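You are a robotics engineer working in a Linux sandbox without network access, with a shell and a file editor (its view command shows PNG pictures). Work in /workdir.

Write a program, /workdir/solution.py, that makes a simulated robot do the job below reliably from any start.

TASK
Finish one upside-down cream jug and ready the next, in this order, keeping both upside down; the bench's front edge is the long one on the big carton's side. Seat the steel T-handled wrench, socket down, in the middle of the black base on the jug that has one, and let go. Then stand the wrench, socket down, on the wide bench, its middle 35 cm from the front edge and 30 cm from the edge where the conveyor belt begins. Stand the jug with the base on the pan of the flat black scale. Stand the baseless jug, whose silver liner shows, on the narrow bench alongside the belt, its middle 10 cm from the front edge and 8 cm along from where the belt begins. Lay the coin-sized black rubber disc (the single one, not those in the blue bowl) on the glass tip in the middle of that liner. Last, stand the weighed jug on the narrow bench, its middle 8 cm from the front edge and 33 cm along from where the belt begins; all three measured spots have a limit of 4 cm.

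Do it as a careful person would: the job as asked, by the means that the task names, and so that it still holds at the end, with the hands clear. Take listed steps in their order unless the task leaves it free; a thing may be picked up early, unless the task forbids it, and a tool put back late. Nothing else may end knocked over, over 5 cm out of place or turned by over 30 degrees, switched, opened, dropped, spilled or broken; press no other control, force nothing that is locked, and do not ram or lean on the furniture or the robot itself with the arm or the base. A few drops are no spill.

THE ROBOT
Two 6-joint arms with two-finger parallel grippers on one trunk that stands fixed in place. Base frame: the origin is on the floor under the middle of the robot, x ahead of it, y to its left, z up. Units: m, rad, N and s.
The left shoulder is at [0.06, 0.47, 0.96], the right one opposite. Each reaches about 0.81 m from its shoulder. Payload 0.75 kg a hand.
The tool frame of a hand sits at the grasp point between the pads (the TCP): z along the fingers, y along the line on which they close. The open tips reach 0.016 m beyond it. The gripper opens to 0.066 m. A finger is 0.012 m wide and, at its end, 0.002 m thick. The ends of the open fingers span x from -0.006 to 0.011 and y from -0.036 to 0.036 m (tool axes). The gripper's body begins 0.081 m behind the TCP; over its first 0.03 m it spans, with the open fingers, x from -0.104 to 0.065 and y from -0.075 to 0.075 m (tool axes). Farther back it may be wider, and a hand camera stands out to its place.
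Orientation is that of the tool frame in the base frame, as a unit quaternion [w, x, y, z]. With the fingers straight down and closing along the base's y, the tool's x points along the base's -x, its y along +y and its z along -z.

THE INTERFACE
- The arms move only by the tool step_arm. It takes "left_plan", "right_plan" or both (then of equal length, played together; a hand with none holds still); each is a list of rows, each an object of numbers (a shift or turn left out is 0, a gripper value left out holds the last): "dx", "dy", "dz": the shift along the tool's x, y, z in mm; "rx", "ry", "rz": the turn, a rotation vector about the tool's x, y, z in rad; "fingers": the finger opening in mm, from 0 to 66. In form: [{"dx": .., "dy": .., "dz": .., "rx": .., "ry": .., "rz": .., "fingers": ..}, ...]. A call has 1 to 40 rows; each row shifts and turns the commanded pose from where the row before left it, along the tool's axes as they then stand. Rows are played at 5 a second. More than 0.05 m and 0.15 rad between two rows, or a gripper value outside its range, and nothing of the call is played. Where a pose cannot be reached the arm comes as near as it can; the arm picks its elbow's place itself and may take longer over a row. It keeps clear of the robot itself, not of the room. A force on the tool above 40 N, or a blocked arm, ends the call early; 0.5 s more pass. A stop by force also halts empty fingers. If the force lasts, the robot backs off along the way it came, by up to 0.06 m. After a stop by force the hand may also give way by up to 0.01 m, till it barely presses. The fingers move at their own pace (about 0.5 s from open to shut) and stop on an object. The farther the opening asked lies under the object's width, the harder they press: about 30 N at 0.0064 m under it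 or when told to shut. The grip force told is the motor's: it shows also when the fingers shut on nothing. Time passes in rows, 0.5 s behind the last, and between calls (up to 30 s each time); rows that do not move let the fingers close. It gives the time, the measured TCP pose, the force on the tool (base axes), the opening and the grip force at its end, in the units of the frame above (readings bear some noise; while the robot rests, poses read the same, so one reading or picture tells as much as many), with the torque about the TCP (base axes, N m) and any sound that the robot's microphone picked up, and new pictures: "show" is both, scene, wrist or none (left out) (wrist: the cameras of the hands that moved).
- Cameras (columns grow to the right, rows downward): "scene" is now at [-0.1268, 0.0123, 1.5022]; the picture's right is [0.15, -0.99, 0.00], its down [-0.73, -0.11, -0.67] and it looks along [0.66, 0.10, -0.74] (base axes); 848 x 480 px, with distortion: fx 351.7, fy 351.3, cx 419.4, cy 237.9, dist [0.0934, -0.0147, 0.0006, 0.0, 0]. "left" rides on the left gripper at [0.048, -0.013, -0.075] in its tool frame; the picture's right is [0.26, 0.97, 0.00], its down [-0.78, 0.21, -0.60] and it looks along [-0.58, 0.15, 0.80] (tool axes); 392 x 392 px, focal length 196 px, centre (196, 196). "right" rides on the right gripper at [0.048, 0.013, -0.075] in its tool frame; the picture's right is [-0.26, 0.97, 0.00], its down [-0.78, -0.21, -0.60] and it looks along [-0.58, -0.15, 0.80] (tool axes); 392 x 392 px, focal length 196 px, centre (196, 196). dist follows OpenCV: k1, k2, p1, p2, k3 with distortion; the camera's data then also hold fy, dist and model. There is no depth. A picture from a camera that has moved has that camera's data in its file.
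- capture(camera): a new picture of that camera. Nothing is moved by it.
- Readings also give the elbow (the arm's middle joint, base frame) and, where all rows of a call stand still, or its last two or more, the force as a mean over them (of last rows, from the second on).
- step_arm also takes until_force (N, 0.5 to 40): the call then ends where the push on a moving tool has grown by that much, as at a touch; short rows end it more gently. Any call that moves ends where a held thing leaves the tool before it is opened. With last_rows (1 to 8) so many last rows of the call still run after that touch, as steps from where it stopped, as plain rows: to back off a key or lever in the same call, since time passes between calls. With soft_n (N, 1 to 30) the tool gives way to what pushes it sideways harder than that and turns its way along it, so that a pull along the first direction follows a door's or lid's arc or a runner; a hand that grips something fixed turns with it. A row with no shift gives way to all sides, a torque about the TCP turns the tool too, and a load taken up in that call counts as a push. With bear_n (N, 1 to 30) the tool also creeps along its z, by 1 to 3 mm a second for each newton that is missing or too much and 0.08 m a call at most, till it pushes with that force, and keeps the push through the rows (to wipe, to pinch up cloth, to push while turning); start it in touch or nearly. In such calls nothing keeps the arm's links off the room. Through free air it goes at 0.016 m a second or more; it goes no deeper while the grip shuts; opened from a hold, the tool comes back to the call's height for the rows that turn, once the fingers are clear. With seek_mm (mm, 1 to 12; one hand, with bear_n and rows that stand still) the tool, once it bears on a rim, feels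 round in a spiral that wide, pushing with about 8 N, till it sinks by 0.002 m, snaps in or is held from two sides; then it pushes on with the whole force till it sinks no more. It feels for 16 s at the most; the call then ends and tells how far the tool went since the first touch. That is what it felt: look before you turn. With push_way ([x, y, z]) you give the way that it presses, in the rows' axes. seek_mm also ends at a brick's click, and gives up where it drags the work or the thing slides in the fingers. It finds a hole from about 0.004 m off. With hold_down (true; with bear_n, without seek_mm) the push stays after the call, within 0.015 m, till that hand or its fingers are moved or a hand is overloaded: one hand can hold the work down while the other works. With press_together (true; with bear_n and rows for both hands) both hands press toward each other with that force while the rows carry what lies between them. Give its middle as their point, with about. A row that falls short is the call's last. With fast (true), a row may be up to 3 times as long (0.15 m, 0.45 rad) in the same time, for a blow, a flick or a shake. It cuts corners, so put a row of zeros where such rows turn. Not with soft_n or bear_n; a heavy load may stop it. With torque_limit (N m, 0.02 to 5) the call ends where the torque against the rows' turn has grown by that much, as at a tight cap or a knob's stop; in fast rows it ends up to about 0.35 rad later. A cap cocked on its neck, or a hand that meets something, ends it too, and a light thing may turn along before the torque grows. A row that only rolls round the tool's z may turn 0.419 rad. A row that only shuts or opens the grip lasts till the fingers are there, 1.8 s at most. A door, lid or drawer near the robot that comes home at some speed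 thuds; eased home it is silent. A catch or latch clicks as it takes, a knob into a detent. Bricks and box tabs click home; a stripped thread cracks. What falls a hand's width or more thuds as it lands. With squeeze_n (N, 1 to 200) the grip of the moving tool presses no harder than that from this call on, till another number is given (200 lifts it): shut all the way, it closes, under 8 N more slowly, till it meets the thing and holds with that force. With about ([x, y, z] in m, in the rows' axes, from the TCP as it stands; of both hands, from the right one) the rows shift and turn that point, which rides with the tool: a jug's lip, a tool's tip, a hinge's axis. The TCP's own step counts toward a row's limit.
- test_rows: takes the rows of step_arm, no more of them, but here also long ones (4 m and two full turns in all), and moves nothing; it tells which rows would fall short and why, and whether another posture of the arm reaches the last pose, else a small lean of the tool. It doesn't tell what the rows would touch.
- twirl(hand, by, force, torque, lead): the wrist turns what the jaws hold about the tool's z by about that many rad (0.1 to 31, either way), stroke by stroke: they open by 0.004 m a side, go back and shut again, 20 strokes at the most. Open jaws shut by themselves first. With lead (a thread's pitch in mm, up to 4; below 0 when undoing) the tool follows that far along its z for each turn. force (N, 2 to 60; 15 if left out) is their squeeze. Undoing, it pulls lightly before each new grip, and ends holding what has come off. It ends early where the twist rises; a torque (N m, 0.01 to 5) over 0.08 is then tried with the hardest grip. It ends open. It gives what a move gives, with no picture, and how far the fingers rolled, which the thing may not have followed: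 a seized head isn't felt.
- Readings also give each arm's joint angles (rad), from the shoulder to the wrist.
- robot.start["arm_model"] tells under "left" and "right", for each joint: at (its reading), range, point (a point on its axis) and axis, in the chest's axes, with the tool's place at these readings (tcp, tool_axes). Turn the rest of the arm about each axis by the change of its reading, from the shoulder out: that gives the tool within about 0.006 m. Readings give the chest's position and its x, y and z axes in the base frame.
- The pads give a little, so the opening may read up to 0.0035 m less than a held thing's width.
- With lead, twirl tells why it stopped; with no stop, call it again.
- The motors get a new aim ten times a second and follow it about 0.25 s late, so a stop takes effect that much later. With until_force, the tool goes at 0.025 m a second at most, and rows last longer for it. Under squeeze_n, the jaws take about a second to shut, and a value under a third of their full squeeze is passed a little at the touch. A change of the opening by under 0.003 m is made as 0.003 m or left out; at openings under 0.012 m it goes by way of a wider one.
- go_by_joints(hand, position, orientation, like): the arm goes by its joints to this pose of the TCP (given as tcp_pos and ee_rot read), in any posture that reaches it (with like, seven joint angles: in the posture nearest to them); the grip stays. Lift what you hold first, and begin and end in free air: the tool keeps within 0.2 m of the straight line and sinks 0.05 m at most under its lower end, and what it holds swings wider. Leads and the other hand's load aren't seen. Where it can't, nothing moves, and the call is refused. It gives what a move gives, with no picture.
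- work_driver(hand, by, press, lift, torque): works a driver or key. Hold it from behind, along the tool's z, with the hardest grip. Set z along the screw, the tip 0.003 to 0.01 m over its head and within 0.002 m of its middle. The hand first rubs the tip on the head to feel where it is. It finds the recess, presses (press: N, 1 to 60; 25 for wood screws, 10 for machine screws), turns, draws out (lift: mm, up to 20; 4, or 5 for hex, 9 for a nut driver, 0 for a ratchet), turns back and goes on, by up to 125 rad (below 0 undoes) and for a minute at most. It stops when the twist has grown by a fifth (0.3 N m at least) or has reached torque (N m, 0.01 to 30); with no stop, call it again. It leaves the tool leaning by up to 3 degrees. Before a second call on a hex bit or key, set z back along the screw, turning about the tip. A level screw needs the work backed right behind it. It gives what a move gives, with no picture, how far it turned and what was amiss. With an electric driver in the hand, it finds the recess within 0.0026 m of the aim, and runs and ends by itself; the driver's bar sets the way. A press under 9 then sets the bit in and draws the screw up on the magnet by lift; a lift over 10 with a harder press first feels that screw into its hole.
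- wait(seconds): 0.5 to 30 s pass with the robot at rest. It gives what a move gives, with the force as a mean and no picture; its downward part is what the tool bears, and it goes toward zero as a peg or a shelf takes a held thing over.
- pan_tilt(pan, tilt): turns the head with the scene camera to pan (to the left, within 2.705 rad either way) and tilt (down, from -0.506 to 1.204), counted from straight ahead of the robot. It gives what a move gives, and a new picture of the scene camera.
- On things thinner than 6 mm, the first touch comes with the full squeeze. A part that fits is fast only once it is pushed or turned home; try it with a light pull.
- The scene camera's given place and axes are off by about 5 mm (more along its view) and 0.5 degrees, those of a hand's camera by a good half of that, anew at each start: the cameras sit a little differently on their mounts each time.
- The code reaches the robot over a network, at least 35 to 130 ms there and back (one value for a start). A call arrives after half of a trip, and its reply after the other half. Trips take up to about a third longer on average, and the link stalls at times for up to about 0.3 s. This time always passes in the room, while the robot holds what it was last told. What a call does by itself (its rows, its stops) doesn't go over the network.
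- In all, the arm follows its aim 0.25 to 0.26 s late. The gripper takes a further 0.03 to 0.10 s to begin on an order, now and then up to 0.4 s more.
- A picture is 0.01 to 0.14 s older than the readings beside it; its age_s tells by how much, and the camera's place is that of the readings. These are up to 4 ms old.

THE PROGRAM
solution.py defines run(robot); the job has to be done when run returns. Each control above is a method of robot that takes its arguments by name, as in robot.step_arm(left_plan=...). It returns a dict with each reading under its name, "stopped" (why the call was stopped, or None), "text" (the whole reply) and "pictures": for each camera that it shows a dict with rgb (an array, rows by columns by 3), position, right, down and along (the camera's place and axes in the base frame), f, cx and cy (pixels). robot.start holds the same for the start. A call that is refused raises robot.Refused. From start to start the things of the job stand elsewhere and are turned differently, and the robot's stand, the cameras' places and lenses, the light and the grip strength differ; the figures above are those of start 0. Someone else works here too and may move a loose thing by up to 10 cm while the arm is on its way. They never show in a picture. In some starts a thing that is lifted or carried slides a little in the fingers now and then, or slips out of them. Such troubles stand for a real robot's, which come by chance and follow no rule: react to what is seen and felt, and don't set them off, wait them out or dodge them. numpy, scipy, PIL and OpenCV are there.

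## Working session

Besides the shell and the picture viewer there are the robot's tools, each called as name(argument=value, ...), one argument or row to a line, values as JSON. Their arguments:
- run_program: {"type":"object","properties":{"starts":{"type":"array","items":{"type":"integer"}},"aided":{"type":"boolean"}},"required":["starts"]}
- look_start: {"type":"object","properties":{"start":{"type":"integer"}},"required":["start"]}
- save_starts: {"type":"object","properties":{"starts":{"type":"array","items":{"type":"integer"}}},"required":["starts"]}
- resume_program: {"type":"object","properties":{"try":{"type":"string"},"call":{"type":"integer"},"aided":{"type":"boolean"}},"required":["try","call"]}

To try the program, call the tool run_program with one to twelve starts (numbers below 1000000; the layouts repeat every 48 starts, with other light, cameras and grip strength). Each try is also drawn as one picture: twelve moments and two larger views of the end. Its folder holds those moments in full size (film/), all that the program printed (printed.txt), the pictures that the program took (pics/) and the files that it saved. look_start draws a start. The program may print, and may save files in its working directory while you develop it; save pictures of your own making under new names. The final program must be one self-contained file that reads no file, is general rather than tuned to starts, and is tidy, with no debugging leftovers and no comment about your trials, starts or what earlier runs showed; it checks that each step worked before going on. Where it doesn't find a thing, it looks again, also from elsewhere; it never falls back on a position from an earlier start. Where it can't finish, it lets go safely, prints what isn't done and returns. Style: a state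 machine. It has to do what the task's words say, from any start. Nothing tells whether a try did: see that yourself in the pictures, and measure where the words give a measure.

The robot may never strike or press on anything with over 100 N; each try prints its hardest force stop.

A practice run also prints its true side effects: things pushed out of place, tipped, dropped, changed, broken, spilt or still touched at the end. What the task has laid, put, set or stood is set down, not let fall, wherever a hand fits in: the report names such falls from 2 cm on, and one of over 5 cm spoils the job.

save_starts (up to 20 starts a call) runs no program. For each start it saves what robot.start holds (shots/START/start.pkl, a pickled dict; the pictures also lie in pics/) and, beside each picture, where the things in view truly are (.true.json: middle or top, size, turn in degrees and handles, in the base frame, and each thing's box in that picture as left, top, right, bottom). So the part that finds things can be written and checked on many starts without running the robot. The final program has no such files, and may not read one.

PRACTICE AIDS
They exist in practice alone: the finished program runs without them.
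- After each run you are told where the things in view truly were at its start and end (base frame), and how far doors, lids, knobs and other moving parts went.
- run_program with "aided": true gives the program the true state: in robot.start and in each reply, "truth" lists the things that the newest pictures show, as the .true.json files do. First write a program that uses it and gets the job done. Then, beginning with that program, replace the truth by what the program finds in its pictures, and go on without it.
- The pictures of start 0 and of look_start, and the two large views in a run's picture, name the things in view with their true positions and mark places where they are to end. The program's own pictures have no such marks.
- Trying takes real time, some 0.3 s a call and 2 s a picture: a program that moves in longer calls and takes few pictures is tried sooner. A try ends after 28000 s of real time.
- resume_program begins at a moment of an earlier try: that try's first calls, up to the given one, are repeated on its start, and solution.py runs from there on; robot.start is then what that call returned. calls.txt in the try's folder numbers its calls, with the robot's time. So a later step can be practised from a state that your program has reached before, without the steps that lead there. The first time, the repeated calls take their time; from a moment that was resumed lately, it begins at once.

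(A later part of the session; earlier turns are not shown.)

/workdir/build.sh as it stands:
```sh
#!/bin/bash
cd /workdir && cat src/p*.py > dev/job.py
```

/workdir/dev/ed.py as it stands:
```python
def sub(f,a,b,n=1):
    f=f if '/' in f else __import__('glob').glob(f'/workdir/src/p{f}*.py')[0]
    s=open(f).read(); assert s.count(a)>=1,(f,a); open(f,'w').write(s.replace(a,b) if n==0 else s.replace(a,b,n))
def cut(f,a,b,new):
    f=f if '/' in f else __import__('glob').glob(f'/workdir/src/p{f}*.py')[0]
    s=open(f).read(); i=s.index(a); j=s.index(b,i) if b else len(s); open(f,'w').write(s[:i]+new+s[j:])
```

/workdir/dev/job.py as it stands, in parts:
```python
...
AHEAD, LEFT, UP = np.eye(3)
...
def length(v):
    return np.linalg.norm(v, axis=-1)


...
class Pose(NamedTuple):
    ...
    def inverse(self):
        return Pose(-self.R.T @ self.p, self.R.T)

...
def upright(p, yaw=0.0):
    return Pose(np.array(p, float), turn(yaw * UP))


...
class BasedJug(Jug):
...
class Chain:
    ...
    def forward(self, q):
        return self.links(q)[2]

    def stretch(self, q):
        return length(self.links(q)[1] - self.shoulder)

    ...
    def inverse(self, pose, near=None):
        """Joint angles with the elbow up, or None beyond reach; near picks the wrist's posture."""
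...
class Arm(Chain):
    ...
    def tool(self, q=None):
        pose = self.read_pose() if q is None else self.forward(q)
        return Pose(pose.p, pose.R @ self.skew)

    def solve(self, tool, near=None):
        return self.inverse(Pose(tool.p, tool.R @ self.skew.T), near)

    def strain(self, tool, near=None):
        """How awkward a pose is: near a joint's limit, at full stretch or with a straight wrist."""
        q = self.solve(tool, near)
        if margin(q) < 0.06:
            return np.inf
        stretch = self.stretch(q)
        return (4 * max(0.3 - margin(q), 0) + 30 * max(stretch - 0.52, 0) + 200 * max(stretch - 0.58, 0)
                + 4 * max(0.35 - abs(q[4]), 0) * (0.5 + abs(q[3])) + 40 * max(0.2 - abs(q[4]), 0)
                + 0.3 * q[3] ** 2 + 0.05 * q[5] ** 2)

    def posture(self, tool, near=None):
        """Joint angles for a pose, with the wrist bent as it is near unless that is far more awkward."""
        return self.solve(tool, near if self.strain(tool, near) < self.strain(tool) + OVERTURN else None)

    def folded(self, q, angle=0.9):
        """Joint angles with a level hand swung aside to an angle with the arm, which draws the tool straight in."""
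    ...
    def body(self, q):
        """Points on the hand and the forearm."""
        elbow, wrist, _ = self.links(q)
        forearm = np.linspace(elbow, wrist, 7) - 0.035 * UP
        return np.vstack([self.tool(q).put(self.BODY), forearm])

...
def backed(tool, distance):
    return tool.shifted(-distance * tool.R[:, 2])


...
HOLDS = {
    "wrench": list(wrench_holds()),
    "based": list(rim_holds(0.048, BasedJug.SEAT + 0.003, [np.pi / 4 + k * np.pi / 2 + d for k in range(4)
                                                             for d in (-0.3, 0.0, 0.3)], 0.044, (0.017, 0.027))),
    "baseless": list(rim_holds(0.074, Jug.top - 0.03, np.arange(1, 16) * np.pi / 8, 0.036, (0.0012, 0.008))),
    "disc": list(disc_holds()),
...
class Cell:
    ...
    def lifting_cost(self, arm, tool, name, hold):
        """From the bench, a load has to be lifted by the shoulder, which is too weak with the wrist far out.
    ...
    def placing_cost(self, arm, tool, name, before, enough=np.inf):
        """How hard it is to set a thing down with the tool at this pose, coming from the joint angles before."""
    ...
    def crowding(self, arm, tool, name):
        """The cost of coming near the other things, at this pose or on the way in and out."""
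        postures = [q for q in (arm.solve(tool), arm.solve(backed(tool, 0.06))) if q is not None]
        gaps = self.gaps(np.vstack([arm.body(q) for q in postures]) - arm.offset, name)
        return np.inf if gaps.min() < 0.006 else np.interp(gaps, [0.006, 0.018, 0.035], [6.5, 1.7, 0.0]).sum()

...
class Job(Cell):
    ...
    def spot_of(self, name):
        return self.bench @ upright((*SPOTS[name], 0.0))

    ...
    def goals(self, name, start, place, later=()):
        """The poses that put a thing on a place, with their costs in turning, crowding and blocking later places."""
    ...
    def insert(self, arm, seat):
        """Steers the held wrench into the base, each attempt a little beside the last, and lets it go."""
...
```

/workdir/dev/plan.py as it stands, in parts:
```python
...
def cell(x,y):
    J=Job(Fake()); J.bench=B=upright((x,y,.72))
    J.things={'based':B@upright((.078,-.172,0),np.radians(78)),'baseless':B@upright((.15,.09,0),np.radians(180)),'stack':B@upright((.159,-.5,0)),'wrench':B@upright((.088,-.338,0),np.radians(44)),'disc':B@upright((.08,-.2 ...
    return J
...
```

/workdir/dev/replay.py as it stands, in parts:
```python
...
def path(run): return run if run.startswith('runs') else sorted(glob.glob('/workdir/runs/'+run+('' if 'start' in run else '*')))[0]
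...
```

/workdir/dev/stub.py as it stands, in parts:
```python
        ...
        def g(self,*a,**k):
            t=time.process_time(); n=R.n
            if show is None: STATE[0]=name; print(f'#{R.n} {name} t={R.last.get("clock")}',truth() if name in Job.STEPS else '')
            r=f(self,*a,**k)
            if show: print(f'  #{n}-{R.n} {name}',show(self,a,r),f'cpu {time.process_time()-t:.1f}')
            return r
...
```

```bash
cd /workdir && cat > /tmp/r2.py <<'E'
import sys; sys.path.insert(0,'/workdir/dev')
from plan import *
for x,y,bl in [(.35,.05,(.11,.075,180)),(.35,.05,(.17,.085,180)),(.25,0,(.11,.075,180)),(.3,.05,(.11,.075,180))]:
    J=cell(x,y); J.things['baseless']=J.bench@upright((*bl[:2],0),np.radians(bl[2])); W=J.things['wrench']=J.things['based']@upright(BasedJug.SEAT*UP,np.pi/4+np.pi/2); arm=J.arms['left']
    G=J.goals('wrench',W,J.spot_of('wrench')); o=[]
    for h in HOLDS['wrench']:
        T=W@h.tool; c=h.cost+arm.strain(T)
        if c>14: continue
        cs=np.array([h.cost,arm.strain(T),0.3*arm.strain(backed(T,.07)),J.lifting_cost(arm,T,'wrench',h),J.crowding(arm,T,'wrench')]); c=cs.sum(); q=arm.solve(T)
        pc,k=min((e+J.placing_cost(arm,g@h.tool,'wrench',q),k) for k,(g,e) in enumerate(G))
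        f=arm.folded(q); mid=length(((arm.forward(f)@h.tool.inverse()).p-arm.shoulder)[:2])
        gaps=J.gaps(np.vstack([arm.body(p) for p in (q,arm.solve(backed(T,.06)))]),'wrench')
        if pc<50: o.append((c+pc,'%s+%.1f %s -> %s mid %.3f st %.3f gaps %s'%(cs.round(1).tolist(),pc,np.degrees(q),np.degrees(arm.posture(G[k][0]@h.tool,q)),mid,arm.stretch(q),gaps[:2]*1000)))
    print(x,y)
    for c,s in sorted(o)[:6]: print('   %.1f'%c,s)
E
./py /tmp/r2.py
```

```text
0.35 0.05
   11.4 [2.0, 3.7, 0.2, 1.6, 1.7]+2.2 [  65.   37.   71.   57.   -9. -145.] -> [ 11.  57.  88. -23. -44. -77.] mid 0.615 st 0.527 gaps [ 18. 112.]
   11.7 [4.8, 1.5, 0.3, 0.6, 0.2]+4.3 [49. 38. 66. 71. 16. 17.] -> [  0.  57.  82. 145.  35. -64.] mid 0.624 st 0.538 gaps [34. 34.]
   12.3 [7.3, 1.1, 0.1, 0.7, 0.0]+3.1 [50. 38. 61. 44. 21. 44.] -> [  1.  55.  81. 137.  27. -56.] mid 0.625 st 0.549 gaps [43. 44.]
   12.5 [4.8, 1.2, 0.2, 0.9, 0.1]+5.2 [ 68.  39.  64. -71.  19. -17.] -> [  24.   61.   72. -118.   39.   44.] mid 0.629 st 0.542 gaps [ 34. 135.]
   12.5 [5.1, 1.3, 0.2, 1.8, 0.3]+3.8 [47. 40. 62. 73. 27. 16.] -> [ -3.  59.  78. 127.  38. -49.] mid 0.642 st 0.548 gaps [40. 32.]
   12.7 [2.3, 1.4, 0.2, 0.9, 1.0]+6.7 [ 68.  39.  68. -99.  19.  12.] -> [  25.   63.   72. -125.   45.   52.] mid 0.628 st 0.533 gaps [ 25. 127.]
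0.35 0.05
   11.4 [2.0, 3.7, 0.2, 1.6, 1.7]+2.2 [  65.   37.   71.   57.   -9. -145.] -> [ 11.  57.  88. -23. -44. -77.] mid 0.615 st 0.527 gaps [ 18. 153.]
   11.7 [4.8, 1.5, 0.3, 0.6, 0.1]+4.3 [49. 38. 66. 71. 16. 17.] -> [  0.  57.  82. 145.  35. -64.] mid 0.624 st 0.538 gaps [34. 55.]
   11.7 [2.3, 1.8, 0.2, 0.8, 1.0]+5.6 [ 49.  38.  70. 104.  16. -17.] -> [  0.  59.  82. 149.  42. -69.] mid 0.624 st 0.529 gaps [25. 45.]
   12.0 [2.6, 1.3, 0.3, 1.7, 0.8]+5.3 [46. 40. 66. 92. 27. -5.] -> [ -3.  61.  78. 133.  45. -56.] mid 0.642 st 0.539 gaps [31. 31.]
   12.2 [5.1, 1.3, 0.2, 1.8, 0.0]+3.8 [47. 40. 62. 73. 27. 16.] -> [ -3.  59.  78. 127.  38. -49.] mid 0.642 st 0.548 gaps [40. 44.]
   12.3 [7.3, 1.1, 0.1, 0.7, 0.0]+3.1 [50. 38. 61. 44. 21. 44.] -> [  1.  55.  81. 137.  27. -56.] mid 0.625 st 0.549 gaps [43. 65.]
0.25 0
   11.9 [2.0, 1.5, 0.3, 1.0, 1.7]+5.4 [ 77.  40.  65. -95.  19.  10.] -> [  33.   54.   96. -135.   55.   69.] mid 0.629 st 0.541 gaps [ 18. 112.]
   11.9 [5.1, 1.4, 0.4, 0.5, 0.3]+4.3 [59. 35. 70. 77. 15. 14.] -> [  4.  48. 106. 148.  49. -70.] mid 0.622 st 0.527 gaps [40. 32.]
   12.1 [4.5, 1.3, 0.2, 1.0, 0.7]+4.4 [ 77.  40.  61. -68.  20. -17.] -> [  33.   51.   97. -131.   48.   65.] mid 0.629 st 0.549 gaps [ 28. 122.]
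   12.2 [2.6, 1.8, 0.2, 0.6, 1.6]+5.4 [ 59.  35.  74. 111.  16. -21.] -> [  4.  51. 106. 150.  57. -74.] mid 0.621 st 0.518 gaps [31. 23.]
   12.2 [2.3, 0.6, 0.1, 3.4, 3.8]+2.0 [ 68.  36.  73.  76. -20.  18.] -> [ 16.  50. 108.  15. -56.  82.] mid 0.671 st 0.521 gaps [13. 38.]
   12.3 [4.8, 1.5, 0.2, 3.5, 1.2]+1.1 [ 68.  36.  69. 103. -19. -10.] -> [ 16.  47. 108.  16. -48.  80.] mid 0.672 st 0.530 gaps [23. 48.]
0.3 0.05
   7.5 [2.0, 1.2, 0.2, 0.6, 1.7]+1.9 [  70.   33.   77.   59.  -15. -145.] -> [ 12.  52. 101. -19. -52. -82.] mid 0.596 st 0.508 gaps [ 18. 112.]
   8.4 [2.3, 1.1, 0.1, 0.7, 2.2]+2.0 [ 54.  31.  81. -52. -15. 141.] -> [  7.  52. 102.   1. -51.  91.] mid 0.594 st 0.498 gaps [25. 23.]
   10.2 [5.1, 0.6, 0.2, 0.2, 0.3]+3.7 [51. 33. 75. 84. 22.  5.] -> [ -3.  53.  93. 134.  45. -59.] mid 0.610 st 0.516 gaps [40. 32.]
   10.8 [2.6, 1.0, 0.2, 0.2, 1.6]+5.0 [ 51.  33.  78. 106.  24. -19.] -> [ -3.  55.  93. 138.  52. -65.] mid 0.610 st 0.507 gaps [31. 23.]
   11.0 [4.8, 0.7, 0.2, 0.3, 0.1]+4.8 [ 73.  35.  71. -80.  23.  -5.] -> [  27.   55.   87. -123.   45.   54.] mid 0.612 st 0.525 gaps [ 34. 135.]
   11.0 [7.6, 0.5, 0.1, 0.2, 0.0]+2.5 [51. 33. 71. 61. 24. 29.] -> [ -2.  51.  93. 128.  38. -52.] mid 0.611 st 0.527 gaps [49. 42.]
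```

```bash
cd /workdir && PYTHONPATH=dev python3 - <<'E'
from ed import *
sub('3','40 * max(0.2 - abs(q[4]), 0)','120 * max(0.2 - abs(q[4]), 0)')
E
./build.sh; ./py /tmp/rr.py | cut -c1-150; awk 'length>120' dev/job.py; grep -n "lifting_cost\|placing_cost" dev/stub.py
```

```text
0.25 0 take [ 77.  40.  65. -95.  19.  10.] goal [  33.   54.   96. -135.   55.   69.] tilt 4 room [ 37. 128.   0.] str 0 mid 0.63 back [ 26. 267.  22
0.25 0 take [ 59.  35.  74. 111.  16. -21.] goal [  4.  51. 106. 150.  57. -74.] tilt 6 room [30. 48.  0.] str 0 mid 0.63 back [182.  69.  21.] park [
0.25 0 take [ 59.  35.  74. 111.  16. -21.] goal [  4.  51. 106. 150.  57. -74.] tilt 6 room [30. 48.  0.] str 0 mid 0.63 back [206.  69.  21.] park [
0.25 0.05 take [  76.   31.   82.   63.  -20. -148.] goal [ 14.  49. 113. -15. -60. -85.] tilt 17 room [ 33. 104.  -0.] str 0 mid 0.63 back [ 81. 213.
0.25 0.05 take [ 55.  28.  87. -59. -21. 147.] goal [ 12.  48. 117.  14. -62.  90.] tilt 16 room [ 28. 126.  -0.] str 0 mid 0.63 back [113. 183.  21.]
0.25 0.05 take [  76.   31.   82.   63.  -20. -148.] goal [ 14.  49. 113. -15. -60. -85.] tilt 17 room [ 30. 104.  -0.] str 0 mid 0.63 back [ 66. 213.
0.3 0 take [54. 42. 59. 65. 21. 25.] goal [  4.  53.  93. 142.  42. -63.] tilt 8 room [31. 51.  0.] str 0 mid 0.67 back [235.  67.  35.] park [200.  6
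0.3 0 take [54. 41. 63. 92. 20. -3.] goal [  3.  55.  93. 146.  49. -68.] tilt 6 room [30. 50.  0.] str 0 mid 0.66 back [182.  69.  21.] park [144.  6
0.3 0 take [54. 41. 63. 92. 20. -3.] goal [  3.  55.  93. 146.  49. -68.] tilt 6 room [30. 50.  0.] str 0 mid 0.66 back [206.  69.  21.] park [169.  6
0.3 0.05 take [  70.   33.   77.   59.  -15. -145.] goal [ 12.  52. 101. -19. -52. -82.] tilt 18 room [ 30. 106.   0.] str 0 mid 0.66 back [ 81. 213. 
0.3 0.05 take [ 54.  31.  81. -52. -15. 141.] goal [  7.  52. 102.   1. -51.  91.] tilt 13 room [ 30. 105.   0.] str 0 mid 0.65 back [131. 151.  21.] 
0.3 0.05 take [ 54.  31.  81. -52. -15. 141.] goal [  7.  52. 102.   1. -51.  91.] tilt 13 room [ 30. 105.   0.] str 0 mid 0.65 back [153. 151.  21.] 
0.3 0.1 take [  71.   26.   89.   63.  -25. -147.] goal [  9.  51. 105. -12. -54. -87.] tilt 15 room [ 30. 104.   0.] str 0 mid 0.64 back [ 59. 231.  
0.3 0.1 take [ 50.  25.  92. -49. -20. 135.] goal [ -0.  52. 103.  -7. -52.  95.] tilt 1 room [ 51. 111.   0.] str 0 mid 0.58 back [131. 151.  21.] pa
0.3 0.1 take [ 50.  25.  92. -49. -20. 135.] goal [ -0.  52. 103.  -7. -52.  95.] tilt 1 room [ 48. 111.   0.] str 0 mid 0.58 back [153. 151.  21.] pa
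0.35 0 take [53. 48. 48. 43. 18. 48.] goal [  2.  62.  69. 119.  37. -44.] tilt 5 room [30. 40. -0.] str 0 mid 0.68 back [247.  44.  36.] park [212.  
0.35 0 take [50. 49. 48. 75. 24. 15.] goal [  3.  61.  78. 140.  42. -60.] tilt 7 room [30. 51.  0.] str 0 mid 0.70 back [182.  69.  21.] park [149.  
0.35 0 take [50. 49. 48. 75. 24. 15.] goal [  3.  61.  78. 140.  42. -60.] tilt 7 room [30. 51.  0.] str 0 mid 0.70 back [206.  69.  21.] park [171.  
0.35 0.05 take [49. 38. 66. 71. 16. 17.] goal [  0.  57.  82. 145.  35. -64.] tilt 8 room [30. 69.  0.] str 0 mid 0.67 back [215.  92.  36.] park [177
0.35 0.05 take [46. 40. 66. 92. 27. -5.] goal [ -3.  61.  78. 133.  45. -56.] tilt 4 room [30. 53.  0.] str 0 mid 0.66 back [182.  69.  21.] park [131
0.35 0.05 take [49. 38. 66. 71. 16. 17.] goal [  0.  57.  82. 145.  35. -64.] tilt 8 room [30. 69.  0.] str 0 mid 0.67 back [186.  92.  36.] park [151
```

run_program(
  starts=[50,108,55,61,53,57,63,51,58,56],
  aided=true,
)

```text
start 50: the program ran to its end; ended at 534 s after 288 calls; force stops 0; side effects: none; picture: runs/042_start50/film.png
truly, at the start (base frame, m): socket wrench middle [0.438, -0.288, 0.756], turned -136.0 degrees; jug base middle [0.428, -0.122, 0.96], turned 78.0 degrees; end bench top [0.78, 0.8, 0.72], turned -90.0 degrees; based vacuum jug middle [0.433, -0.098, 0.841], turned 78.0 degrees; baseless vacuum jug middle [0.56, 0.133, 0.841], turned -1.0 degrees; rubber tip guard middle [0.43, -0.21, 0.724], turned -90.0 degrees; glass tip of the liner top [0.535, 0.134, 0.943], turned -121.0 degrees; jug lid middle [0.429, -0.119, 0.729], turned to 0.0 degrees (shut 0.0, open 70.0)
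truly, at the end (base frame, m): socket wrench middle [0.687, 0.361, 0.756], turned -102.0 degrees; jug base middle [0.41, -0.295, 0.96], turned 42.0 degrees; end bench top [0.78, 0.8, 0.72], turned -90.0 degrees; based vacuum jug middle [0.428, -0.278, 0.841], turned 42.0 degrees; kitchen scale pan top [0.6, -0.182, 0.738], turned 0.0 degrees; baseless vacuum jug middle [0.468, -0.042, 0.841], turned -32.0 degrees; rubber tip guard middle [0.447, -0.029, 0.948], turned 1.0 degrees; glass tip of the liner top [0.447, -0.029, 0.943], turned -152.0 degrees; jug base middle [0.509, -0.45, 0.896], turned -52.0 degrees; jug base middle [0.511, -0.45, 0.878], turned 80.0 degrees; jug base middle [0.51, -0.45, 0.86], turned -171.0 degrees; jug base middle [0.509, -0.45, 0.842], turned 35.0 degrees; jug base middle [0.511, -0.45, 0.824], turned 156.0 degrees; jug base middle [0.426, -0.572, 0.77], turned 108.0 degrees; jug base middle [0.51, -0.45, 0.806], turned 62.0 degrees; jug base middle [0.426, -0.572, 0.752], turned 62.0 degrees
truly, parts that move: jug lid turns from 0 (shut) to 70 (open) degrees: 0 at the start, 0 to 0 on the way, 0 at the end; kitchen scale tare button slides from 0 (shut) to 2 (open) mm: -0 at the start, -0 to -0 on the way, -0 at the end; mains switch turns from 0 (shut) to 90 (open) degrees: 90 at the start, 90 to 90 on the way, 90 at the end; start button slides from 0 (shut) to 4 (open) mm: -0 at the start, -0 to -0 on the way, -0 at the end; stop button slides from 0 (shut) to 4 (open) mm: -0 at the start, -0 to -0 on the way, -0 at the end; jug lid turns from 0 (shut) to 70 (open) degrees: 0 at the start, 0 to 0 on the way, 0 at the end; jug lid turns from 0 (shut) to 70 (open) degrees: 0 at the start, 0 to 0 on the way, 0 at the end; jug lid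 turns from 0 (shut) to 70 (open) degrees: 0 at the start, 0 to 0 on the way, 0 at the end
Trouble while laying the disc on the glass tip: the disc is not where it was.
The job is done.
calls 288 clock 534.2

start 108: the program ran to its end; ended at 981 s after 511 calls; force stops 1, the hardest at 40 N; side effects: tip guard tipped; picture: runs/042_start108/film.png
truly, at the start (base frame, m): socket wrench middle [0.438, -0.338, 0.756], turned -136.0 degrees; jug base middle [0.428, -0.172, 0.96], turned 78.0 degrees; end bench top [0.78, 0.75, 0.72], turned -90.0 degrees; based vacuum jug middle [0.433, -0.148, 0.841], turned 78.0 degrees; baseless vacuum jug middle [0.492, 0.097, 0.841], turned -4.0 degrees; rubber tip guard middle [0.43, -0.26, 0.724], turned -90.0 degrees; glass tip of the liner top [0.467, 0.099, 0.943], turned -124.0 degrees; jug base middle [0.509, -0.5, 0.896], turned -52.0 degrees; jug base middle [0.51, -0.5, 0.878], turned 80.0 degrees; jug base middle [0.51, -0.5, 0.86], turned -171.0 degrees; jug base middle [0.509, -0.5, 0.842], turned 35.0 degrees; jug lid middle [0.429, -0.169, 0.729], turned to 0.0 degrees (shut 0.0, open 70.0); jug base middle [0.511, -0.5, 0.824], turned 156.0 degrees; jug base middle [0.45, 0.28, 0.734], turned -90.0 degrees; jug base middle [0.51, -0.5, 0.806], turned 62.0 degrees
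truly, at the end (base frame, m): socket wrench middle [0.703, 0.293, 0.756], turned -111.0 degrees; jug base middle [0.588, -0.216, 0.978], turned 70.0 degrees; end bench top [0.78, 0.75, 0.72], turned -90.0 degrees; based vacuum jug middle [0.596, -0.192, 0.859], turned 70.0 degrees; baseless vacuum jug middle [0.458, -0.082, 0.841], turned -5.0 degrees; rubber tip guard middle [0.398, -0.116, 0.929], turned -13.0 degrees; glass tip of the liner top [0.433, -0.08, 0.943], turned -125.0 degrees; jug base middle [0.509, -0.5, 0.896], turned -52.0 degrees; jug base middle [0.51, -0.5, 0.878], turned 80.0 degrees; jug base middle [0.51, -0.5, 0.86], turned -171.0 degrees; jug base middle [0.509, -0.5, 0.842], turned 35.0 degrees; jug base middle [0.511, -0.5, 0.824], turned 156.0 degrees; jug base middle [0.51, -0.5, 0.806], turned 62.0 degrees; jug base middle [0.426, -0.622, 0.77], turned 108.0 degrees; jug base middle [0.51, -0.5, 0.788], turned -36.0 degrees; jug base middle [0.426, -0.622, 0.752], turned 62.0 degrees
truly, parts that move: jug lid turns from 0 (shut) to 70 (open) degrees: 0 at the start, 0 to 0 on the way, 0 at the end; kitchen scale tare button slides from 0 (shut) to 2 (open) mm: -0 at the start, -0 to -0 on the way, -0 at the end; jug lid turns from 0 (shut) to 70 (open) degrees: 0 at the start, 0 to 0 on the way, 0 at the end; jug lid turns from 0 (shut) to 70 (open) degrees: 0 at the start, 0 to 0 on the way, 0 at the end; mains switch turns from 0 (shut) to 90 (open) degrees: 90 at the start, 90 to 90 on the way, 90 at the end; speed dial turns from -110 (shut) to 110 (open) degrees: 0 at the start, 0 to 0 on the way, 0 at the end; start button slides from 0 (shut) to 4 (open) mm: -0 at the start, -0 to -0 on the way, -0 at the end; stop button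 slides from 0 (shut) to 4 (open) mm: -0 at the start, -0 to -0 on the way, -0 at the end
 to be found.
Trouble while laying the disc on the glass tip: the disc is not to be found.
Trouble while laying the disc on the glass tip: the disc is not to be found.
Trouble while laying the disc on the glass tip: the disc is not to be found.
Trouble while laying the disc on the glass tip: the disc is not to be found.
Trouble while laying the disc on the glass tip: the disc is not to be found.
Trouble while laying the disc on the glass tip: the disc is not to be found.
Trouble while laying the disc on the glass tip: the disc is not to be found.
Not done: laying the disc on the glass tip; standing the weighed jug on the narrow bench; making sure that all still stands.
calls 511 clock 981.1

start 55: the program ran to its end; ended at 464 s after 257 calls; force stops 0; side effects: none; picture: runs/042_start55/film.png
truly, at the start (base frame, m): socket wrench middle [0.388, -0.338, 0.756], turned -136.0 degrees; jug base middle [0.378, -0.172, 0.96], turned 78.0 degrees; end bench top [0.73, 0.75, 0.72], turned -90.0 degrees; based vacuum jug middle [0.383, -0.148, 0.841], turned 78.0 degrees; baseless vacuum jug middle [0.445, 0.074, 0.841], turned 180.0 degrees; rubber tip guard middle [0.38, -0.26, 0.724], turned -90.0 degrees; glass tip of the liner top [0.47, 0.074, 0.943], turned 60.0 degrees; jug base middle [0.459, -0.5, 0.896], turned -52.0 degrees; jug base middle [0.46, -0.5, 0.878], turned 80.0 degrees; jug lid middle [0.379, -0.169, 0.729], turned to 0.0 degrees (shut 0.0, open 70.0)
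truly, at the end (base frame, m): socket wrench middle [0.65, 0.307, 0.756], turned -102.0 degrees; jug base middle [0.368, -0.334, 0.96], turned 61.0 degrees; end bench top [0.73, 0.75, 0.72], turned -90.0 degrees; based vacuum jug middle [0.38, -0.312, 0.841], turned 61.0 degrees; kitchen scale pan top [0.55, -0.232, 0.738], turned 0.0 degrees; baseless vacuum jug middle [0.37, -0.077, 0.841], turned 179.0 degrees; rubber tip guard middle [0.395, -0.078, 0.948], turned -94.0 degrees; glass tip of the liner top [0.395, -0.077, 0.943], turned 59.0 degrees; jug base middle [0.459, -0.5, 0.896], turned -52.0 degrees; jug base middle [0.46, -0.5, 0.878], turned 80.0 degrees; jug base middle [0.46, -0.5, 0.86], turned -171.0 degrees; jug base middle [0.459, -0.5, 0.842], turned 35.0 degrees; jug base middle [0.461, -0.5, 0.824], turned 156.0 degrees; jug base middle [0.46, -0.5, 0.806], turned 62.0 degrees; jug base middle [0.376, -0.622, 0.77], turned 108.0 degrees; jug base middle [0.46, -0.5, 0.788], turned -36.0 degrees
truly, parts that move: jug lid turns from 0 (shut) to 70 (open) degrees: 0 at the start, 0 to 0 on the way, 0 at the end; kitchen scale tare button slides from 0 (shut) to 2 (open) mm: -0 at the start, -0 to -0 on the way, -0 at the end; jug lid turns from 0 (shut) to 70 (open) degrees: 0 at the start, 0 to 0 on the way, 0 at the end; jug lid turns from 0 (shut) to 70 (open) degrees: 0 at the start, 0 to 0 on the way, 0 at the end; mains switch turns from 0 (shut) to 90 (open) degrees: 90 at the start, 90 to 90 on the way, 90 at the end; start button slides from 0 (shut) to 4 (open) mm: -0 at the start, -0 to -0 on the way, -0 at the end
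The job is done.
calls 257 clock 464.4

start 61: the program ran to its end; ended at 956 s after 349 calls; force stops 0; side effects: jug in hand tipped; jug in hand is still touched; picture: runs/042_start61/film.png
truly, at the start (base frame, m): socket wrench middle [0.338, -0.338, 0.756], turned -136.0 degrees; jug base middle [0.328, -0.172, 0.96], turned 78.0 degrees; end bench top [0.68, 0.75, 0.72], turned -90.0 degrees; based vacuum jug middle [0.333, -0.148, 0.841], turned 78.0 degrees; kitchen scale pan top [0.5, -0.232, 0.738], turned 0.0 degrees; baseless vacuum jug middle [0.384, 0.075, 0.841], turned 178.0 degrees; rubber tip guard middle [0.33, -0.26, 0.724], turned -90.0 degrees; glass tip of the liner top [0.409, 0.074, 0.943], turned 58.0 degrees; jug base middle [0.409, -0.5, 0.896], turned -52.0 degrees; jug base middle [0.41, -0.5, 0.878], turned 80.0 degrees; jug base middle [0.41, -0.5, 0.86], turned -171.0 degrees; jug base middle [0.409, -0.5, 0.842], turned 35.0 degrees; jug base middle [0.411, -0.5, 0.824], turned 156.0 degrees; jug base middle [0.41, -0.5, 0.806], turned 62.0 degrees; jug base middle [0.41, -0.5, 0.788], turned -36.0 degrees; jug base middle [0.409, -0.5, 0.77], turned 9.0 degrees
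truly, at the end (base frame, m): socket wrench middle [0.602, 0.286, 0.756], turned -105.0 degrees; jug base middle [0.218, -0.138, 0.897], turned 105.0 degrees; end bench top [0.68, 0.75, 0.72], turned -90.0 degrees; based vacuum jug middle [0.309, -0.124, 0.818], turned 105.0 degrees; kitchen scale pan top [0.5, -0.232, 0.738], turned 0.0 degrees; baseless vacuum jug middle [0.384, 0.075, 0.841], turned 178.0 degrees; rubber tip guard middle [0.33, -0.26, 0.724], turned -90.0 degrees; glass tip of the liner top [0.409, 0.074, 0.943], turned 58.0 degrees; jug base middle [0.409, -0.5, 0.896], turned -52.0 degrees; jug base middle [0.41, -0.5, 0.878], turned 80.0 degrees; jug base middle [0.41, -0.5, 0.86], turned -171.0 degrees; jug base middle [0.409, -0.5, 0.842], turned 35.0 degrees; jug base middle [0.411, -0.5, 0.824], turned 156.0 degrees; jug base middle [0.41, -0.5, 0.806], turned 62.0 degrees; jug base middle [0.41, -0.5, 0.788], turned -36.0 degrees; jug base middle [0.326, -0.622, 0.77], turned 108.0 degrees
truly, parts that move: jug lid turns from 0 (shut) to 70 (open) degrees: 0 at the start, 0 to 0 on the way, 0 at the end; kitchen scale tare button slides from 0 (shut) to 2 (open) mm: -0 at the start, -0 to -0 on the way, -0 at the end; jug lid turns from 0 (shut) to 70 (open) degrees: 0 at the start, 0 to 0 on the way, 0 at the end; jug lid turns from 0 (shut) to 70 (open) degrees: 0 at the start, 0 to 0 on the way, 0 at the end; mains switch turns from 0 (shut) to 90 (open) degrees: 90 at the start, 90 to 90 on the way, 90 at the end; start button slides from 0 (shut) to 4 (open) mm: -0 at the start, -0 to -0 on the way, -0 at the end; stop button slides from 0 (shut) to 4 (open) mm: -0 at the start, -0 to -0 on the way, -0 at the end; jug lid turns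 from 0 (shut) to 70 (open) degrees: 0 at the start, 0 to 0 on the way, 0 at the end
ot to be found.
Trouble while standing the jug with the base on the scale: the based is not to be found.
Trouble while standing the jug with the base on the scale: the based is not to be found.
Trouble while standing the jug with the base on the scale: the based is not to be found.
Trouble while standing the jug with the base on the scale: the based is not to be found.
Trouble while standing the jug with the base on the scale: the based is not to be found.
Not done: standing the jug with the base on the scale; standing the baseless jug on the narrow bench; laying the disc on the glass tip; standing the weighed jug on the narrow bench; making sure that all still stands.
calls 349 clock 955.8

start 53: the program ran to its end; ended at 458 s after 247 calls; force stops 0; side effects: none; picture: runs/042_start53/film.png
truly, at the start (base frame, m): socket wrench middle [0.338, -0.288, 0.756], turned -136.0 degrees; jug base middle [0.328, -0.122, 0.96], turned 78.0 degrees; based vacuum jug middle [0.333, -0.098, 0.841], turned 78.0 degrees; kitchen scale pan top [0.5, -0.182, 0.738], turned 0.0 degrees; baseless vacuum jug middle [0.411, 0.114, 0.841], turned 178.0 degrees; rubber tip guard middle [0.33, -0.21, 0.724], turned -90.0 degrees; glass tip of the liner top [0.436, 0.113, 0.943], turned 58.0 degrees; jug base middle [0.409, -0.45, 0.896], turned -52.0 degrees; jug base middle [0.411, -0.45, 0.878], turned 80.0 degrees; jug base middle [0.411, -0.45, 0.86], turned -171.0 degrees; jug lid middle [0.329, -0.119, 0.729], turned to 0.0 degrees (shut 0.0, open 70.0); jug base middle [0.41, -0.45, 0.842], turned 35.0 degrees; jug lid middle [0.433, 0.113, 0.729], turned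 to 0.0 degrees (shut 0.0, open 70.0); jug base middle [0.411, -0.45, 0.824], turned 156.0 degrees
truly, at the end (base frame, m): socket wrench middle [0.619, 0.35, 0.756], turned -120.0 degrees; jug base middle [0.331, -0.291, 0.96], turned 68.0 degrees; end bench top [0.68, 0.8, 0.72], turned -90.0 degrees; based vacuum jug middle [0.341, -0.268, 0.841], turned 68.0 degrees; kitchen scale pan top [0.5, -0.182, 0.738], turned 0.0 degrees; baseless vacuum jug middle [0.338, -0.042, 0.841], turned -167.0 degrees; rubber tip guard middle [0.362, -0.037, 0.948], turned -66.0 degrees; glass tip of the liner top [0.362, -0.037, 0.943], turned 73.0 degrees; jug base middle [0.409, -0.45, 0.896], turned -52.0 degrees; jug base middle [0.411, -0.45, 0.878], turned 80.0 degrees; jug base middle [0.411, -0.45, 0.86], turned -171.0 degrees; jug base middle [0.41, -0.45, 0.842], turned 35.0 degrees; jug base middle [0.411, -0.45, 0.824], turned 156.0 degrees; jug base middle [0.41, -0.45, 0.806], turned 62.0 degrees; jug base middle [0.326, -0.571, 0.77], turned 108.0 degrees; jug base middle [0.41, -0.45, 0.788], turned -36.0 degrees
truly, parts that move: jug lid turns from 0 (shut) to 70 (open) degrees: 0 at the start, 0 to 0 on the way, 0 at the end; jug lid turns from 0 (shut) to 70 (open) degrees: 0 at the start, 0 to 0 on the way, 0 at the end; jug lid turns from 0 (shut) to 70 (open) degrees: 0 at the start, 0 to 0 on the way, 0 at the end; kitchen scale tare button slides from 0 (shut) to 2 (open) mm: -0 at the start, -0 to -0 on the way, -0 at the end; start button slides from 0 (shut) to 4 (open) mm: -0 at the start, -0 to -0 on the way, -0 at the end; stop button slides from 0 (shut) to 4 (open) mm: -0 at the start, -0 to -0 on the way, -0 at the end; mains switch turns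 from 0 (shut) to 90 (open) degrees: 90 at the start, 90 to 90 on the way, 90 at the end; speed dial turns from -110 (shut) to 110 (open) degrees: 0 at the start, 0 to 0 on the way, 0 at the end
The job is done.
calls 246 clock 457.6

start 57: the program ran to its end; ended at 497 s after 301 calls; force stops 0; side effects: none; picture: runs/042_start57/film.png
truly, at the start (base frame, m): socket wrench middle [0.388, -0.288, 0.756], turned -136.0 degrees; jug base middle [0.378, -0.122, 0.96], turned 78.0 degrees; based vacuum jug middle [0.383, -0.098, 0.841], turned 78.0 degrees; baseless vacuum jug middle [0.499, 0.135, 0.841], turned -14.0 degrees; rubber tip guard middle [0.38, -0.21, 0.724], turned -90.0 degrees; glass tip of the liner top [0.475, 0.141, 0.943], turned -134.0 degrees; jug base middle [0.459, -0.45, 0.896], turned -52.0 degrees; jug base middle [0.461, -0.45, 0.878], turned 80.0 degrees; jug base middle [0.46, -0.45, 0.86], turned -171.0 degrees; jug base middle [0.459, -0.45, 0.842], turned 35.0 degrees; jug lid middle [0.379, -0.119, 0.729], turned to 0.0 degrees (shut 0.0, open 70.0); jug base middle [0.461, -0.45, 0.824], turned 156.0 degrees; jug base middle [0.46, -0.45, 0.806], turned 62.0 degrees
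truly, at the end (base frame, m): socket wrench middle [0.643, 0.361, 0.756], turned -84.0 degrees; jug base middle [0.382, -0.292, 0.96], turned 43.0 degrees; end bench top [0.73, 0.8, 0.72], turned -90.0 degrees; based vacuum jug middle [0.4, -0.275, 0.841], turned 43.0 degrees; kitchen scale pan top [0.55, -0.182, 0.738], turned 0.0 degrees; baseless vacuum jug middle [0.411, -0.04, 0.841], turned -21.0 degrees; rubber tip guard middle [0.388, -0.032, 0.948], turned -56.0 degrees; glass tip of the liner top [0.388, -0.032, 0.943], turned -141.0 degrees; jug base middle [0.459, -0.45, 0.896], turned -52.0 degrees; jug base middle [0.461, -0.45, 0.878], turned 80.0 degrees; jug base middle [0.46, -0.45, 0.86], turned -171.0 degrees; jug base middle [0.459, -0.45, 0.842], turned 35.0 degrees; jug base middle [0.461, -0.45, 0.824], turned 156.0 degrees; jug base middle [0.376, -0.572, 0.77], turned 108.0 degrees; jug base middle [0.46, -0.45, 0.806], turned 62.0 degrees; jug base middle [0.46, -0.45, 0.788], turned -36.0 degrees
truly, parts that move: jug lid turns from 0 (shut) to 70 (open) degrees: 0 at the start, 0 to 0 on the way, 0 at the end; kitchen scale tare button slides from 0 (shut) to 2 (open) mm: -0 at the start, -0 to -0 on the way, -0 at the end; mains switch turns from 0 (shut) to 90 (open) degrees: 90 at the start, 90 to 90 on the way, 90 at the end; jug lid turns from 0 (shut) to 70 (open) degrees: 0 at the start, 0 to 0 on the way, 0 at the end; jug lid turns from 0 (shut) to 70 (open) degrees: 0 at the start, 0 to 0 on the way, 0 at the end; jug lid turns from 0 (shut) to 70 (open) degrees: 0 at the start, 0 to 0 on the way, 0 at the end; jug lid turns from 0 (shut) to 70 (open) degrees: 0 at the start, 0 to 0 on the way, 0 at the end; jug lid turns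 from 0 (shut) to 70 (open) degrees: 0 at the start, 0 to 0 on the way, 0 at the end
Trouble while laying the disc on the glass tip: the disc is not where it was.
The job is done.
calls 301 clock 496.8

start 63: the program ran to its end; ended at 432 s after 253 calls; force stops 0; side effects: none; picture: runs/042_start63/film.png
truly, at the start (base frame, m): socket wrench middle [0.388, -0.238, 0.756], turned -136.0 degrees; jug base middle [0.378, -0.072, 0.96], turned 78.0 degrees; based vacuum jug middle [0.383, -0.048, 0.841], turned 78.0 degrees; baseless vacuum jug middle [0.479, 0.183, 0.841], turned -11.0 degrees; rubber tip guard middle [0.38, -0.16, 0.724], turned -90.0 degrees; glass tip of the liner top [0.455, 0.188, 0.943], turned -131.0 degrees; jug base middle [0.459, -0.4, 0.896], turned -52.0 degrees; jug lid middle [0.379, -0.069, 0.729], turned to 0.0 degrees (shut 0.0, open 70.0); jug base middle [0.461, -0.4, 0.878], turned 80.0 degrees; jug base middle [0.461, -0.4, 0.86], turned -171.0 degrees; jug base middle [0.46, -0.4, 0.842], turned 35.0 degrees
truly, at the end (base frame, m): socket wrench middle [0.653, 0.413, 0.756], turned -118.0 degrees; jug base middle [0.379, -0.245, 0.96], turned 69.0 degrees; end bench top [0.73, 0.85, 0.72], turned -90.0 degrees; based vacuum jug middle [0.388, -0.221, 0.841], turned 69.0 degrees; kitchen scale pan top [0.55, -0.132, 0.738], turned 0.0 degrees; baseless vacuum jug middle [0.413, 0.011, 0.841], turned -26.0 degrees; rubber tip guard middle [0.39, 0.022, 0.948], turned -109.0 degrees; glass tip of the liner top [0.391, 0.022, 0.943], turned -146.0 degrees; jug base middle [0.459, -0.4, 0.896], turned -52.0 degrees; jug base middle [0.461, -0.4, 0.878], turned 80.0 degrees; jug base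 middle [0.461, -0.4, 0.86], turned -171.0 degrees; jug base middle [0.46, -0.4, 0.842], turned 35.0 degrees; jug base middle [0.376, -0.521, 0.77], turned 108.0 degrees; jug base middle [0.461, -0.4, 0.824], turned 156.0 degrees; jug base middle [0.384, -0.82, 0.914], turned 148.0 degrees; jug base middle [0.384, -0.82, 0.896], turned 165.0 degrees
truly, parts that move: jug lid turns from 0 (shut) to 70 (open) degrees: 0 at the start, 0 to 0 on the way, 0 at the end; kitchen scale tare button slides from 0 (shut) to 2 (open) mm: -0 at the start, -0 to -0 on the way, -0 at the end; jug lid turns from 0 (shut) to 70 (open) degrees: 0 at the start, 0 to 0 on the way, 0 at the end; jug lid turns from 0 (shut) to 70 (open) degrees: 0 at the start, 0 to 0 on the way, 0 at the end
The job is done.
calls 253 clock 431.8

start 51: the program ran to its end; ended at 492 s after 275 calls; force stops 0; side effects: none; picture: runs/042_start51/film.png
truly, at the start (base frame, m): socket wrench middle [0.438, -0.288, 0.756], turned -136.0 degrees; jug base middle [0.428, -0.122, 0.96], turned 78.0 degrees; end bench top [0.78, 0.8, 0.72], turned -90.0 degrees; based vacuum jug middle [0.433, -0.098, 0.841], turned 78.0 degrees; baseless vacuum jug middle [0.549, 0.148, 0.841], turned -4.0 degrees; rubber tip guard middle [0.43, -0.21, 0.724], turned -90.0 degrees; glass tip of the liner top [0.524, 0.15, 0.943], turned -124.0 degrees; jug base middle [0.509, -0.45, 0.896], turned -52.0 degrees; jug base middle [0.511, -0.45, 0.878], turned 80.0 degrees; jug lid middle [0.429, -0.119, 0.729], turned to 0.0 degrees (shut 0.0, open 70.0); jug base middle [0.511, -0.45, 0.86], turned -171.0 degrees; jug base middle [0.51, -0.45, 0.842], turned 35.0 degrees
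truly, at the end (base frame, m): socket wrench middle [0.698, 0.339, 0.756], turned -92.0 degrees; jug base middle [0.429, -0.295, 0.96], turned 71.0 degrees; end bench top [0.78, 0.8, 0.72], turned -90.0 degrees; based vacuum jug middle [0.437, -0.272, 0.841], turned 71.0 degrees; kitchen scale pan top [0.6, -0.182, 0.738], turned 0.0 degrees; baseless vacuum jug middle [0.458, -0.043, 0.841], turned -8.0 degrees; rubber tip guard middle [0.433, -0.04, 0.948], turned -109.0 degrees; glass tip of the liner top [0.434, -0.04, 0.943], turned -128.0 degrees; jug base middle [0.509, -0.45, 0.896], turned -52.0 degrees; jug base middle [0.511, -0.45, 0.878], turned 80.0 degrees; jug base middle [0.511, -0.45, 0.86], turned -171.0 degrees; jug base middle [0.51, -0.45, 0.842], turned 35.0 degrees; jug base middle [0.511, -0.45, 0.824], turned 156.0 degrees; jug base middle [0.426, -0.571, 0.77], turned 108.0 degrees; jug base middle [0.51, -0.45, 0.806], turned 62.0 degrees; jug base middle [0.426, -0.572, 0.752], turned 62.0 degrees
truly, parts that move: jug lid turns from 0 (shut) to 70 (open) degrees: 0 at the start, 0 to 0 on the way, 0 at the end; kitchen scale tare button slides from 0 (shut) to 2 (open) mm: -0 at the start, -0 to -0 on the way, -0 at the end; mains switch turns from 0 (shut) to 90 (open) degrees: 90 at the start, 90 to 90 on the way, 90 at the end; start button slides from 0 (shut) to 4 (open) mm: -0 at the start, -0 to -0 on the way, -0 at the end; stop button slides from 0 (shut) to 4 (open) mm: -0 at the start, -0 to -0 on the way, -0 at the end; jug lid turns from 0 (shut) to 70 (open) degrees: 0 at the start, 0 to 0 on the way, 0 at the end; jug lid turns from 0 (shut) to 70 (open) degrees: 0 at the start, 0 to 0 on the way, 0 at the end; jug lid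 turns from 0 (shut) to 70 (open) degrees: 0 at the start, 0 to 0 on the way, 0 at the end
Trouble while seating the wrench in the base: the right arm was stopped: stopped in row 6 (right hand): the held thing left the tool; the commanded pose is now the measured one.
Trouble while standing the weighed jug on the narrow bench: the right arm was stopped: stopped in row 5 (right hand): the held thing left the tool; the commanded pose is now the measured one.
The job is done.
calls 275 clock 492.3

start 58: the program ran to its end; ended at 448 s after 248 calls; force stops 0; side effects: none; picture: runs/042_start58/film.png
truly, at the start (base frame, m): socket wrench middle [0.338, -0.338, 0.756], turned -136.0 degrees; jug base middle [0.328, -0.172, 0.96], turned 78.0 degrees; based vacuum jug middle [0.333, -0.148, 0.841], turned 78.0 degrees; baseless vacuum jug middle [0.449, 0.103, 0.841], turned -4.0 degrees; rubber tip guard middle [0.33, -0.26, 0.724], turned -90.0 degrees; glass tip of the liner top [0.424, 0.105, 0.943], turned -124.0 degrees; jug lid middle [0.329, -0.169, 0.729], turned to 0.0 degrees (shut 0.0, open 70.0); jug base middle [0.409, -0.5, 0.896], turned -52.0 degrees; jug base middle [0.411, -0.5, 0.878], turned 80.0 degrees; jug base middle [0.411, -0.5, 0.86], turned -171.0 degrees; jug base middle [0.41, -0.5, 0.842], turned 35.0 degrees; jug base middle [0.411, -0.5, 0.824], turned 156.0 degrees
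truly, at the end (base frame, m): socket wrench middle [0.601, 0.299, 0.756], turned -105.0 degrees; jug base middle [0.323, -0.337, 0.96], turned 66.0 degrees; end bench top [0.68, 0.75, 0.72], turned -90.0 degrees; based vacuum jug middle [0.333, -0.314, 0.841], turned 66.0 degrees; kitchen scale pan top [0.5, -0.232, 0.738], turned 0.0 degrees; baseless vacuum jug middle [0.357, -0.086, 0.841], turned -11.0 degrees; rubber tip guard middle [0.333, -0.081, 0.948], turned -79.0 degrees; glass tip of the liner top [0.332, -0.082, 0.943], turned -131.0 degrees; jug base middle [0.409, -0.5, 0.896], turned -52.0 degrees; jug base middle [0.411, -0.5, 0.878], turned 80.0 degrees; jug base middle [0.411, -0.5, 0.86], turned -171.0 degrees; jug base middle [0.41, -0.5, 0.842], turned 35.0 degrees; jug base middle [0.411, -0.5, 0.824], turned 156.0 degrees; jug base middle [0.41, -0.5, 0.806], turned 62.0 degrees; jug base middle [0.41, -0.5, 0.788], turned -36.0 degrees; jug base middle [0.326, -0.621, 0.77], turned 108.0 degrees
truly, parts that move: jug lid turns from 0 (shut) to 70 (open) degrees: 0 at the start, 0 to 0 on the way, 0 at the end; kitchen scale tare button slides from 0 (shut) to 2 (open) mm: -0 at the start, -0 to -0 on the way, -0 at the end; mains switch turns from 0 (shut) to 90 (open) degrees: 90 at the start, 90 to 90 on the way, 90 at the end; start button slides from 0 (shut) to 4 (open) mm: -0 at the start, -0 to -0 on the way, -0 at the end
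The job is done.
calls 248 clock 447.9

start 56: the program ran to its end; ended at 650 s after 320 calls; force stops 0; side effects: tip guard was dropped, not set down; picture: runs/042_start56/film.png
truly, at the start (base frame, m): socket wrench middle [0.388, -0.338, 0.756], turned -136.0 degrees; jug base middle [0.378, -0.172, 0.96], turned 78.0 degrees; end bench top [0.73, 0.75, 0.72], turned -90.0 degrees; based vacuum jug middle [0.383, -0.148, 0.841], turned 78.0 degrees; kitchen scale pan top [0.55, -0.232, 0.738], turned 0.0 degrees; baseless vacuum jug middle [0.425, 0.087, 0.841], turned -168.0 degrees; rubber tip guard middle [0.38, -0.26, 0.724], turned -90.0 degrees; glass tip of the liner top [0.449, 0.092, 0.943], turned 72.0 degrees; jug base middle [0.459, -0.5, 0.896], turned -52.0 degrees; jug base middle [0.461, -0.5, 0.878], turned 80.0 degrees; jug base middle [0.461, -0.5, 0.86], turned -171.0 degrees; jug base middle [0.46, -0.5, 0.842], turned 35.0 degrees; jug base middle [0.461, -0.5, 0.824], turned 156.0 degrees; jug base middle [0.46, -0.5, 0.806], turned 62.0 degrees; jug lid middle [0.379, -0.169, 0.729], turned to 0.0 degrees (shut 0.0, open 70.0); jug base middle [0.4, 0.28, 0.734], turned -90.0 degrees
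truly, at the end (base frame, m): socket wrench middle [0.65, 0.308, 0.756], turned -91.0 degrees; jug base middle [0.548, -0.226, 0.978], turned 78.0 degrees; end bench top [0.73, 0.75, 0.72], turned -90.0 degrees; based vacuum jug middle [0.553, -0.202, 0.859], turned 78.0 degrees; baseless vacuum jug middle [0.375, -0.078, 0.841], turned -178.0 degrees; rubber tip guard middle [0.359, -0.152, 0.724], turned 113.0 degrees; glass tip of the liner top [0.4, -0.077, 0.943], turned 62.0 degrees; jug base middle [0.459, -0.5, 0.896], turned -52.0 degrees; jug base middle [0.461, -0.5, 0.878], turned 80.0 degrees; jug base middle [0.461, -0.5, 0.86], turned -171.0 degrees; jug base middle [0.46, -0.5, 0.842], turned 35.0 degrees; jug base middle [0.461, -0.5, 0.824], turned 156.0 degrees; jug base middle [0.46, -0.5, 0.806], turned 62.0 degrees; jug base middle [0.376, -0.621, 0.77], turned 108.0 degrees; jug base middle [0.46, -0.5, 0.788], turned -36.0 degrees; jug base middle [0.376, -0.622, 0.752], turned 62.0 degrees
truly, parts that move: jug lid turns from 0 (shut) to 70 (open) degrees: 0 at the start, 0 to 0 on the way, 0 at the end; kitchen scale tare button slides from 0 (shut) to 2 (open) mm: -0 at the start, -0 to -0 on the way, -0 at the end; jug lid turns from 0 (shut) to 70 (open) degrees: 0 at the start, 0 to 0 on the way, 0 at the end; jug lid turns from 0 (shut) to 70 (open) degrees: 0 at the start, 0 to 0 on the way, 0 at the end; mains switch turns from 0 (shut) to 90 (open) degrees: 90 at the start, 90 to 90 on the way, 90 at the end; start button slides from 0 (shut) to 4 (open) mm: -0 at the start, -0 to -0 on the way, -0 at the end; jug lid turns from 0 (shut) to 70 (open) degrees: 0 at the start, 0 to 0 on the way, 0 at the end; jug lid turns from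 0 (shut) to 70 (open) degrees: 0 at the start, 0 to 0 on the way, 0 at the end
lass tip: no hand can take the disc where it has to go.
Trouble while laying the disc on the glass tip: the disc is not to be found.
Trouble while laying the disc on the glass tip: no hand can take the disc where it has to go.
Trouble while laying the disc on the glass tip: the disc is not to be found.
Trouble while laying the disc on the glass tip: no hand can take the disc where it has to go.
Trouble while laying the disc on the glass tip: the disc is not where it was.
Trouble while laying the disc on the glass tip: the disc is not to be found.
Not done: laying the disc on the glass tip; standing the weighed jug on the narrow bench; making sure that all still stands.
calls 320 clock 649.5
```

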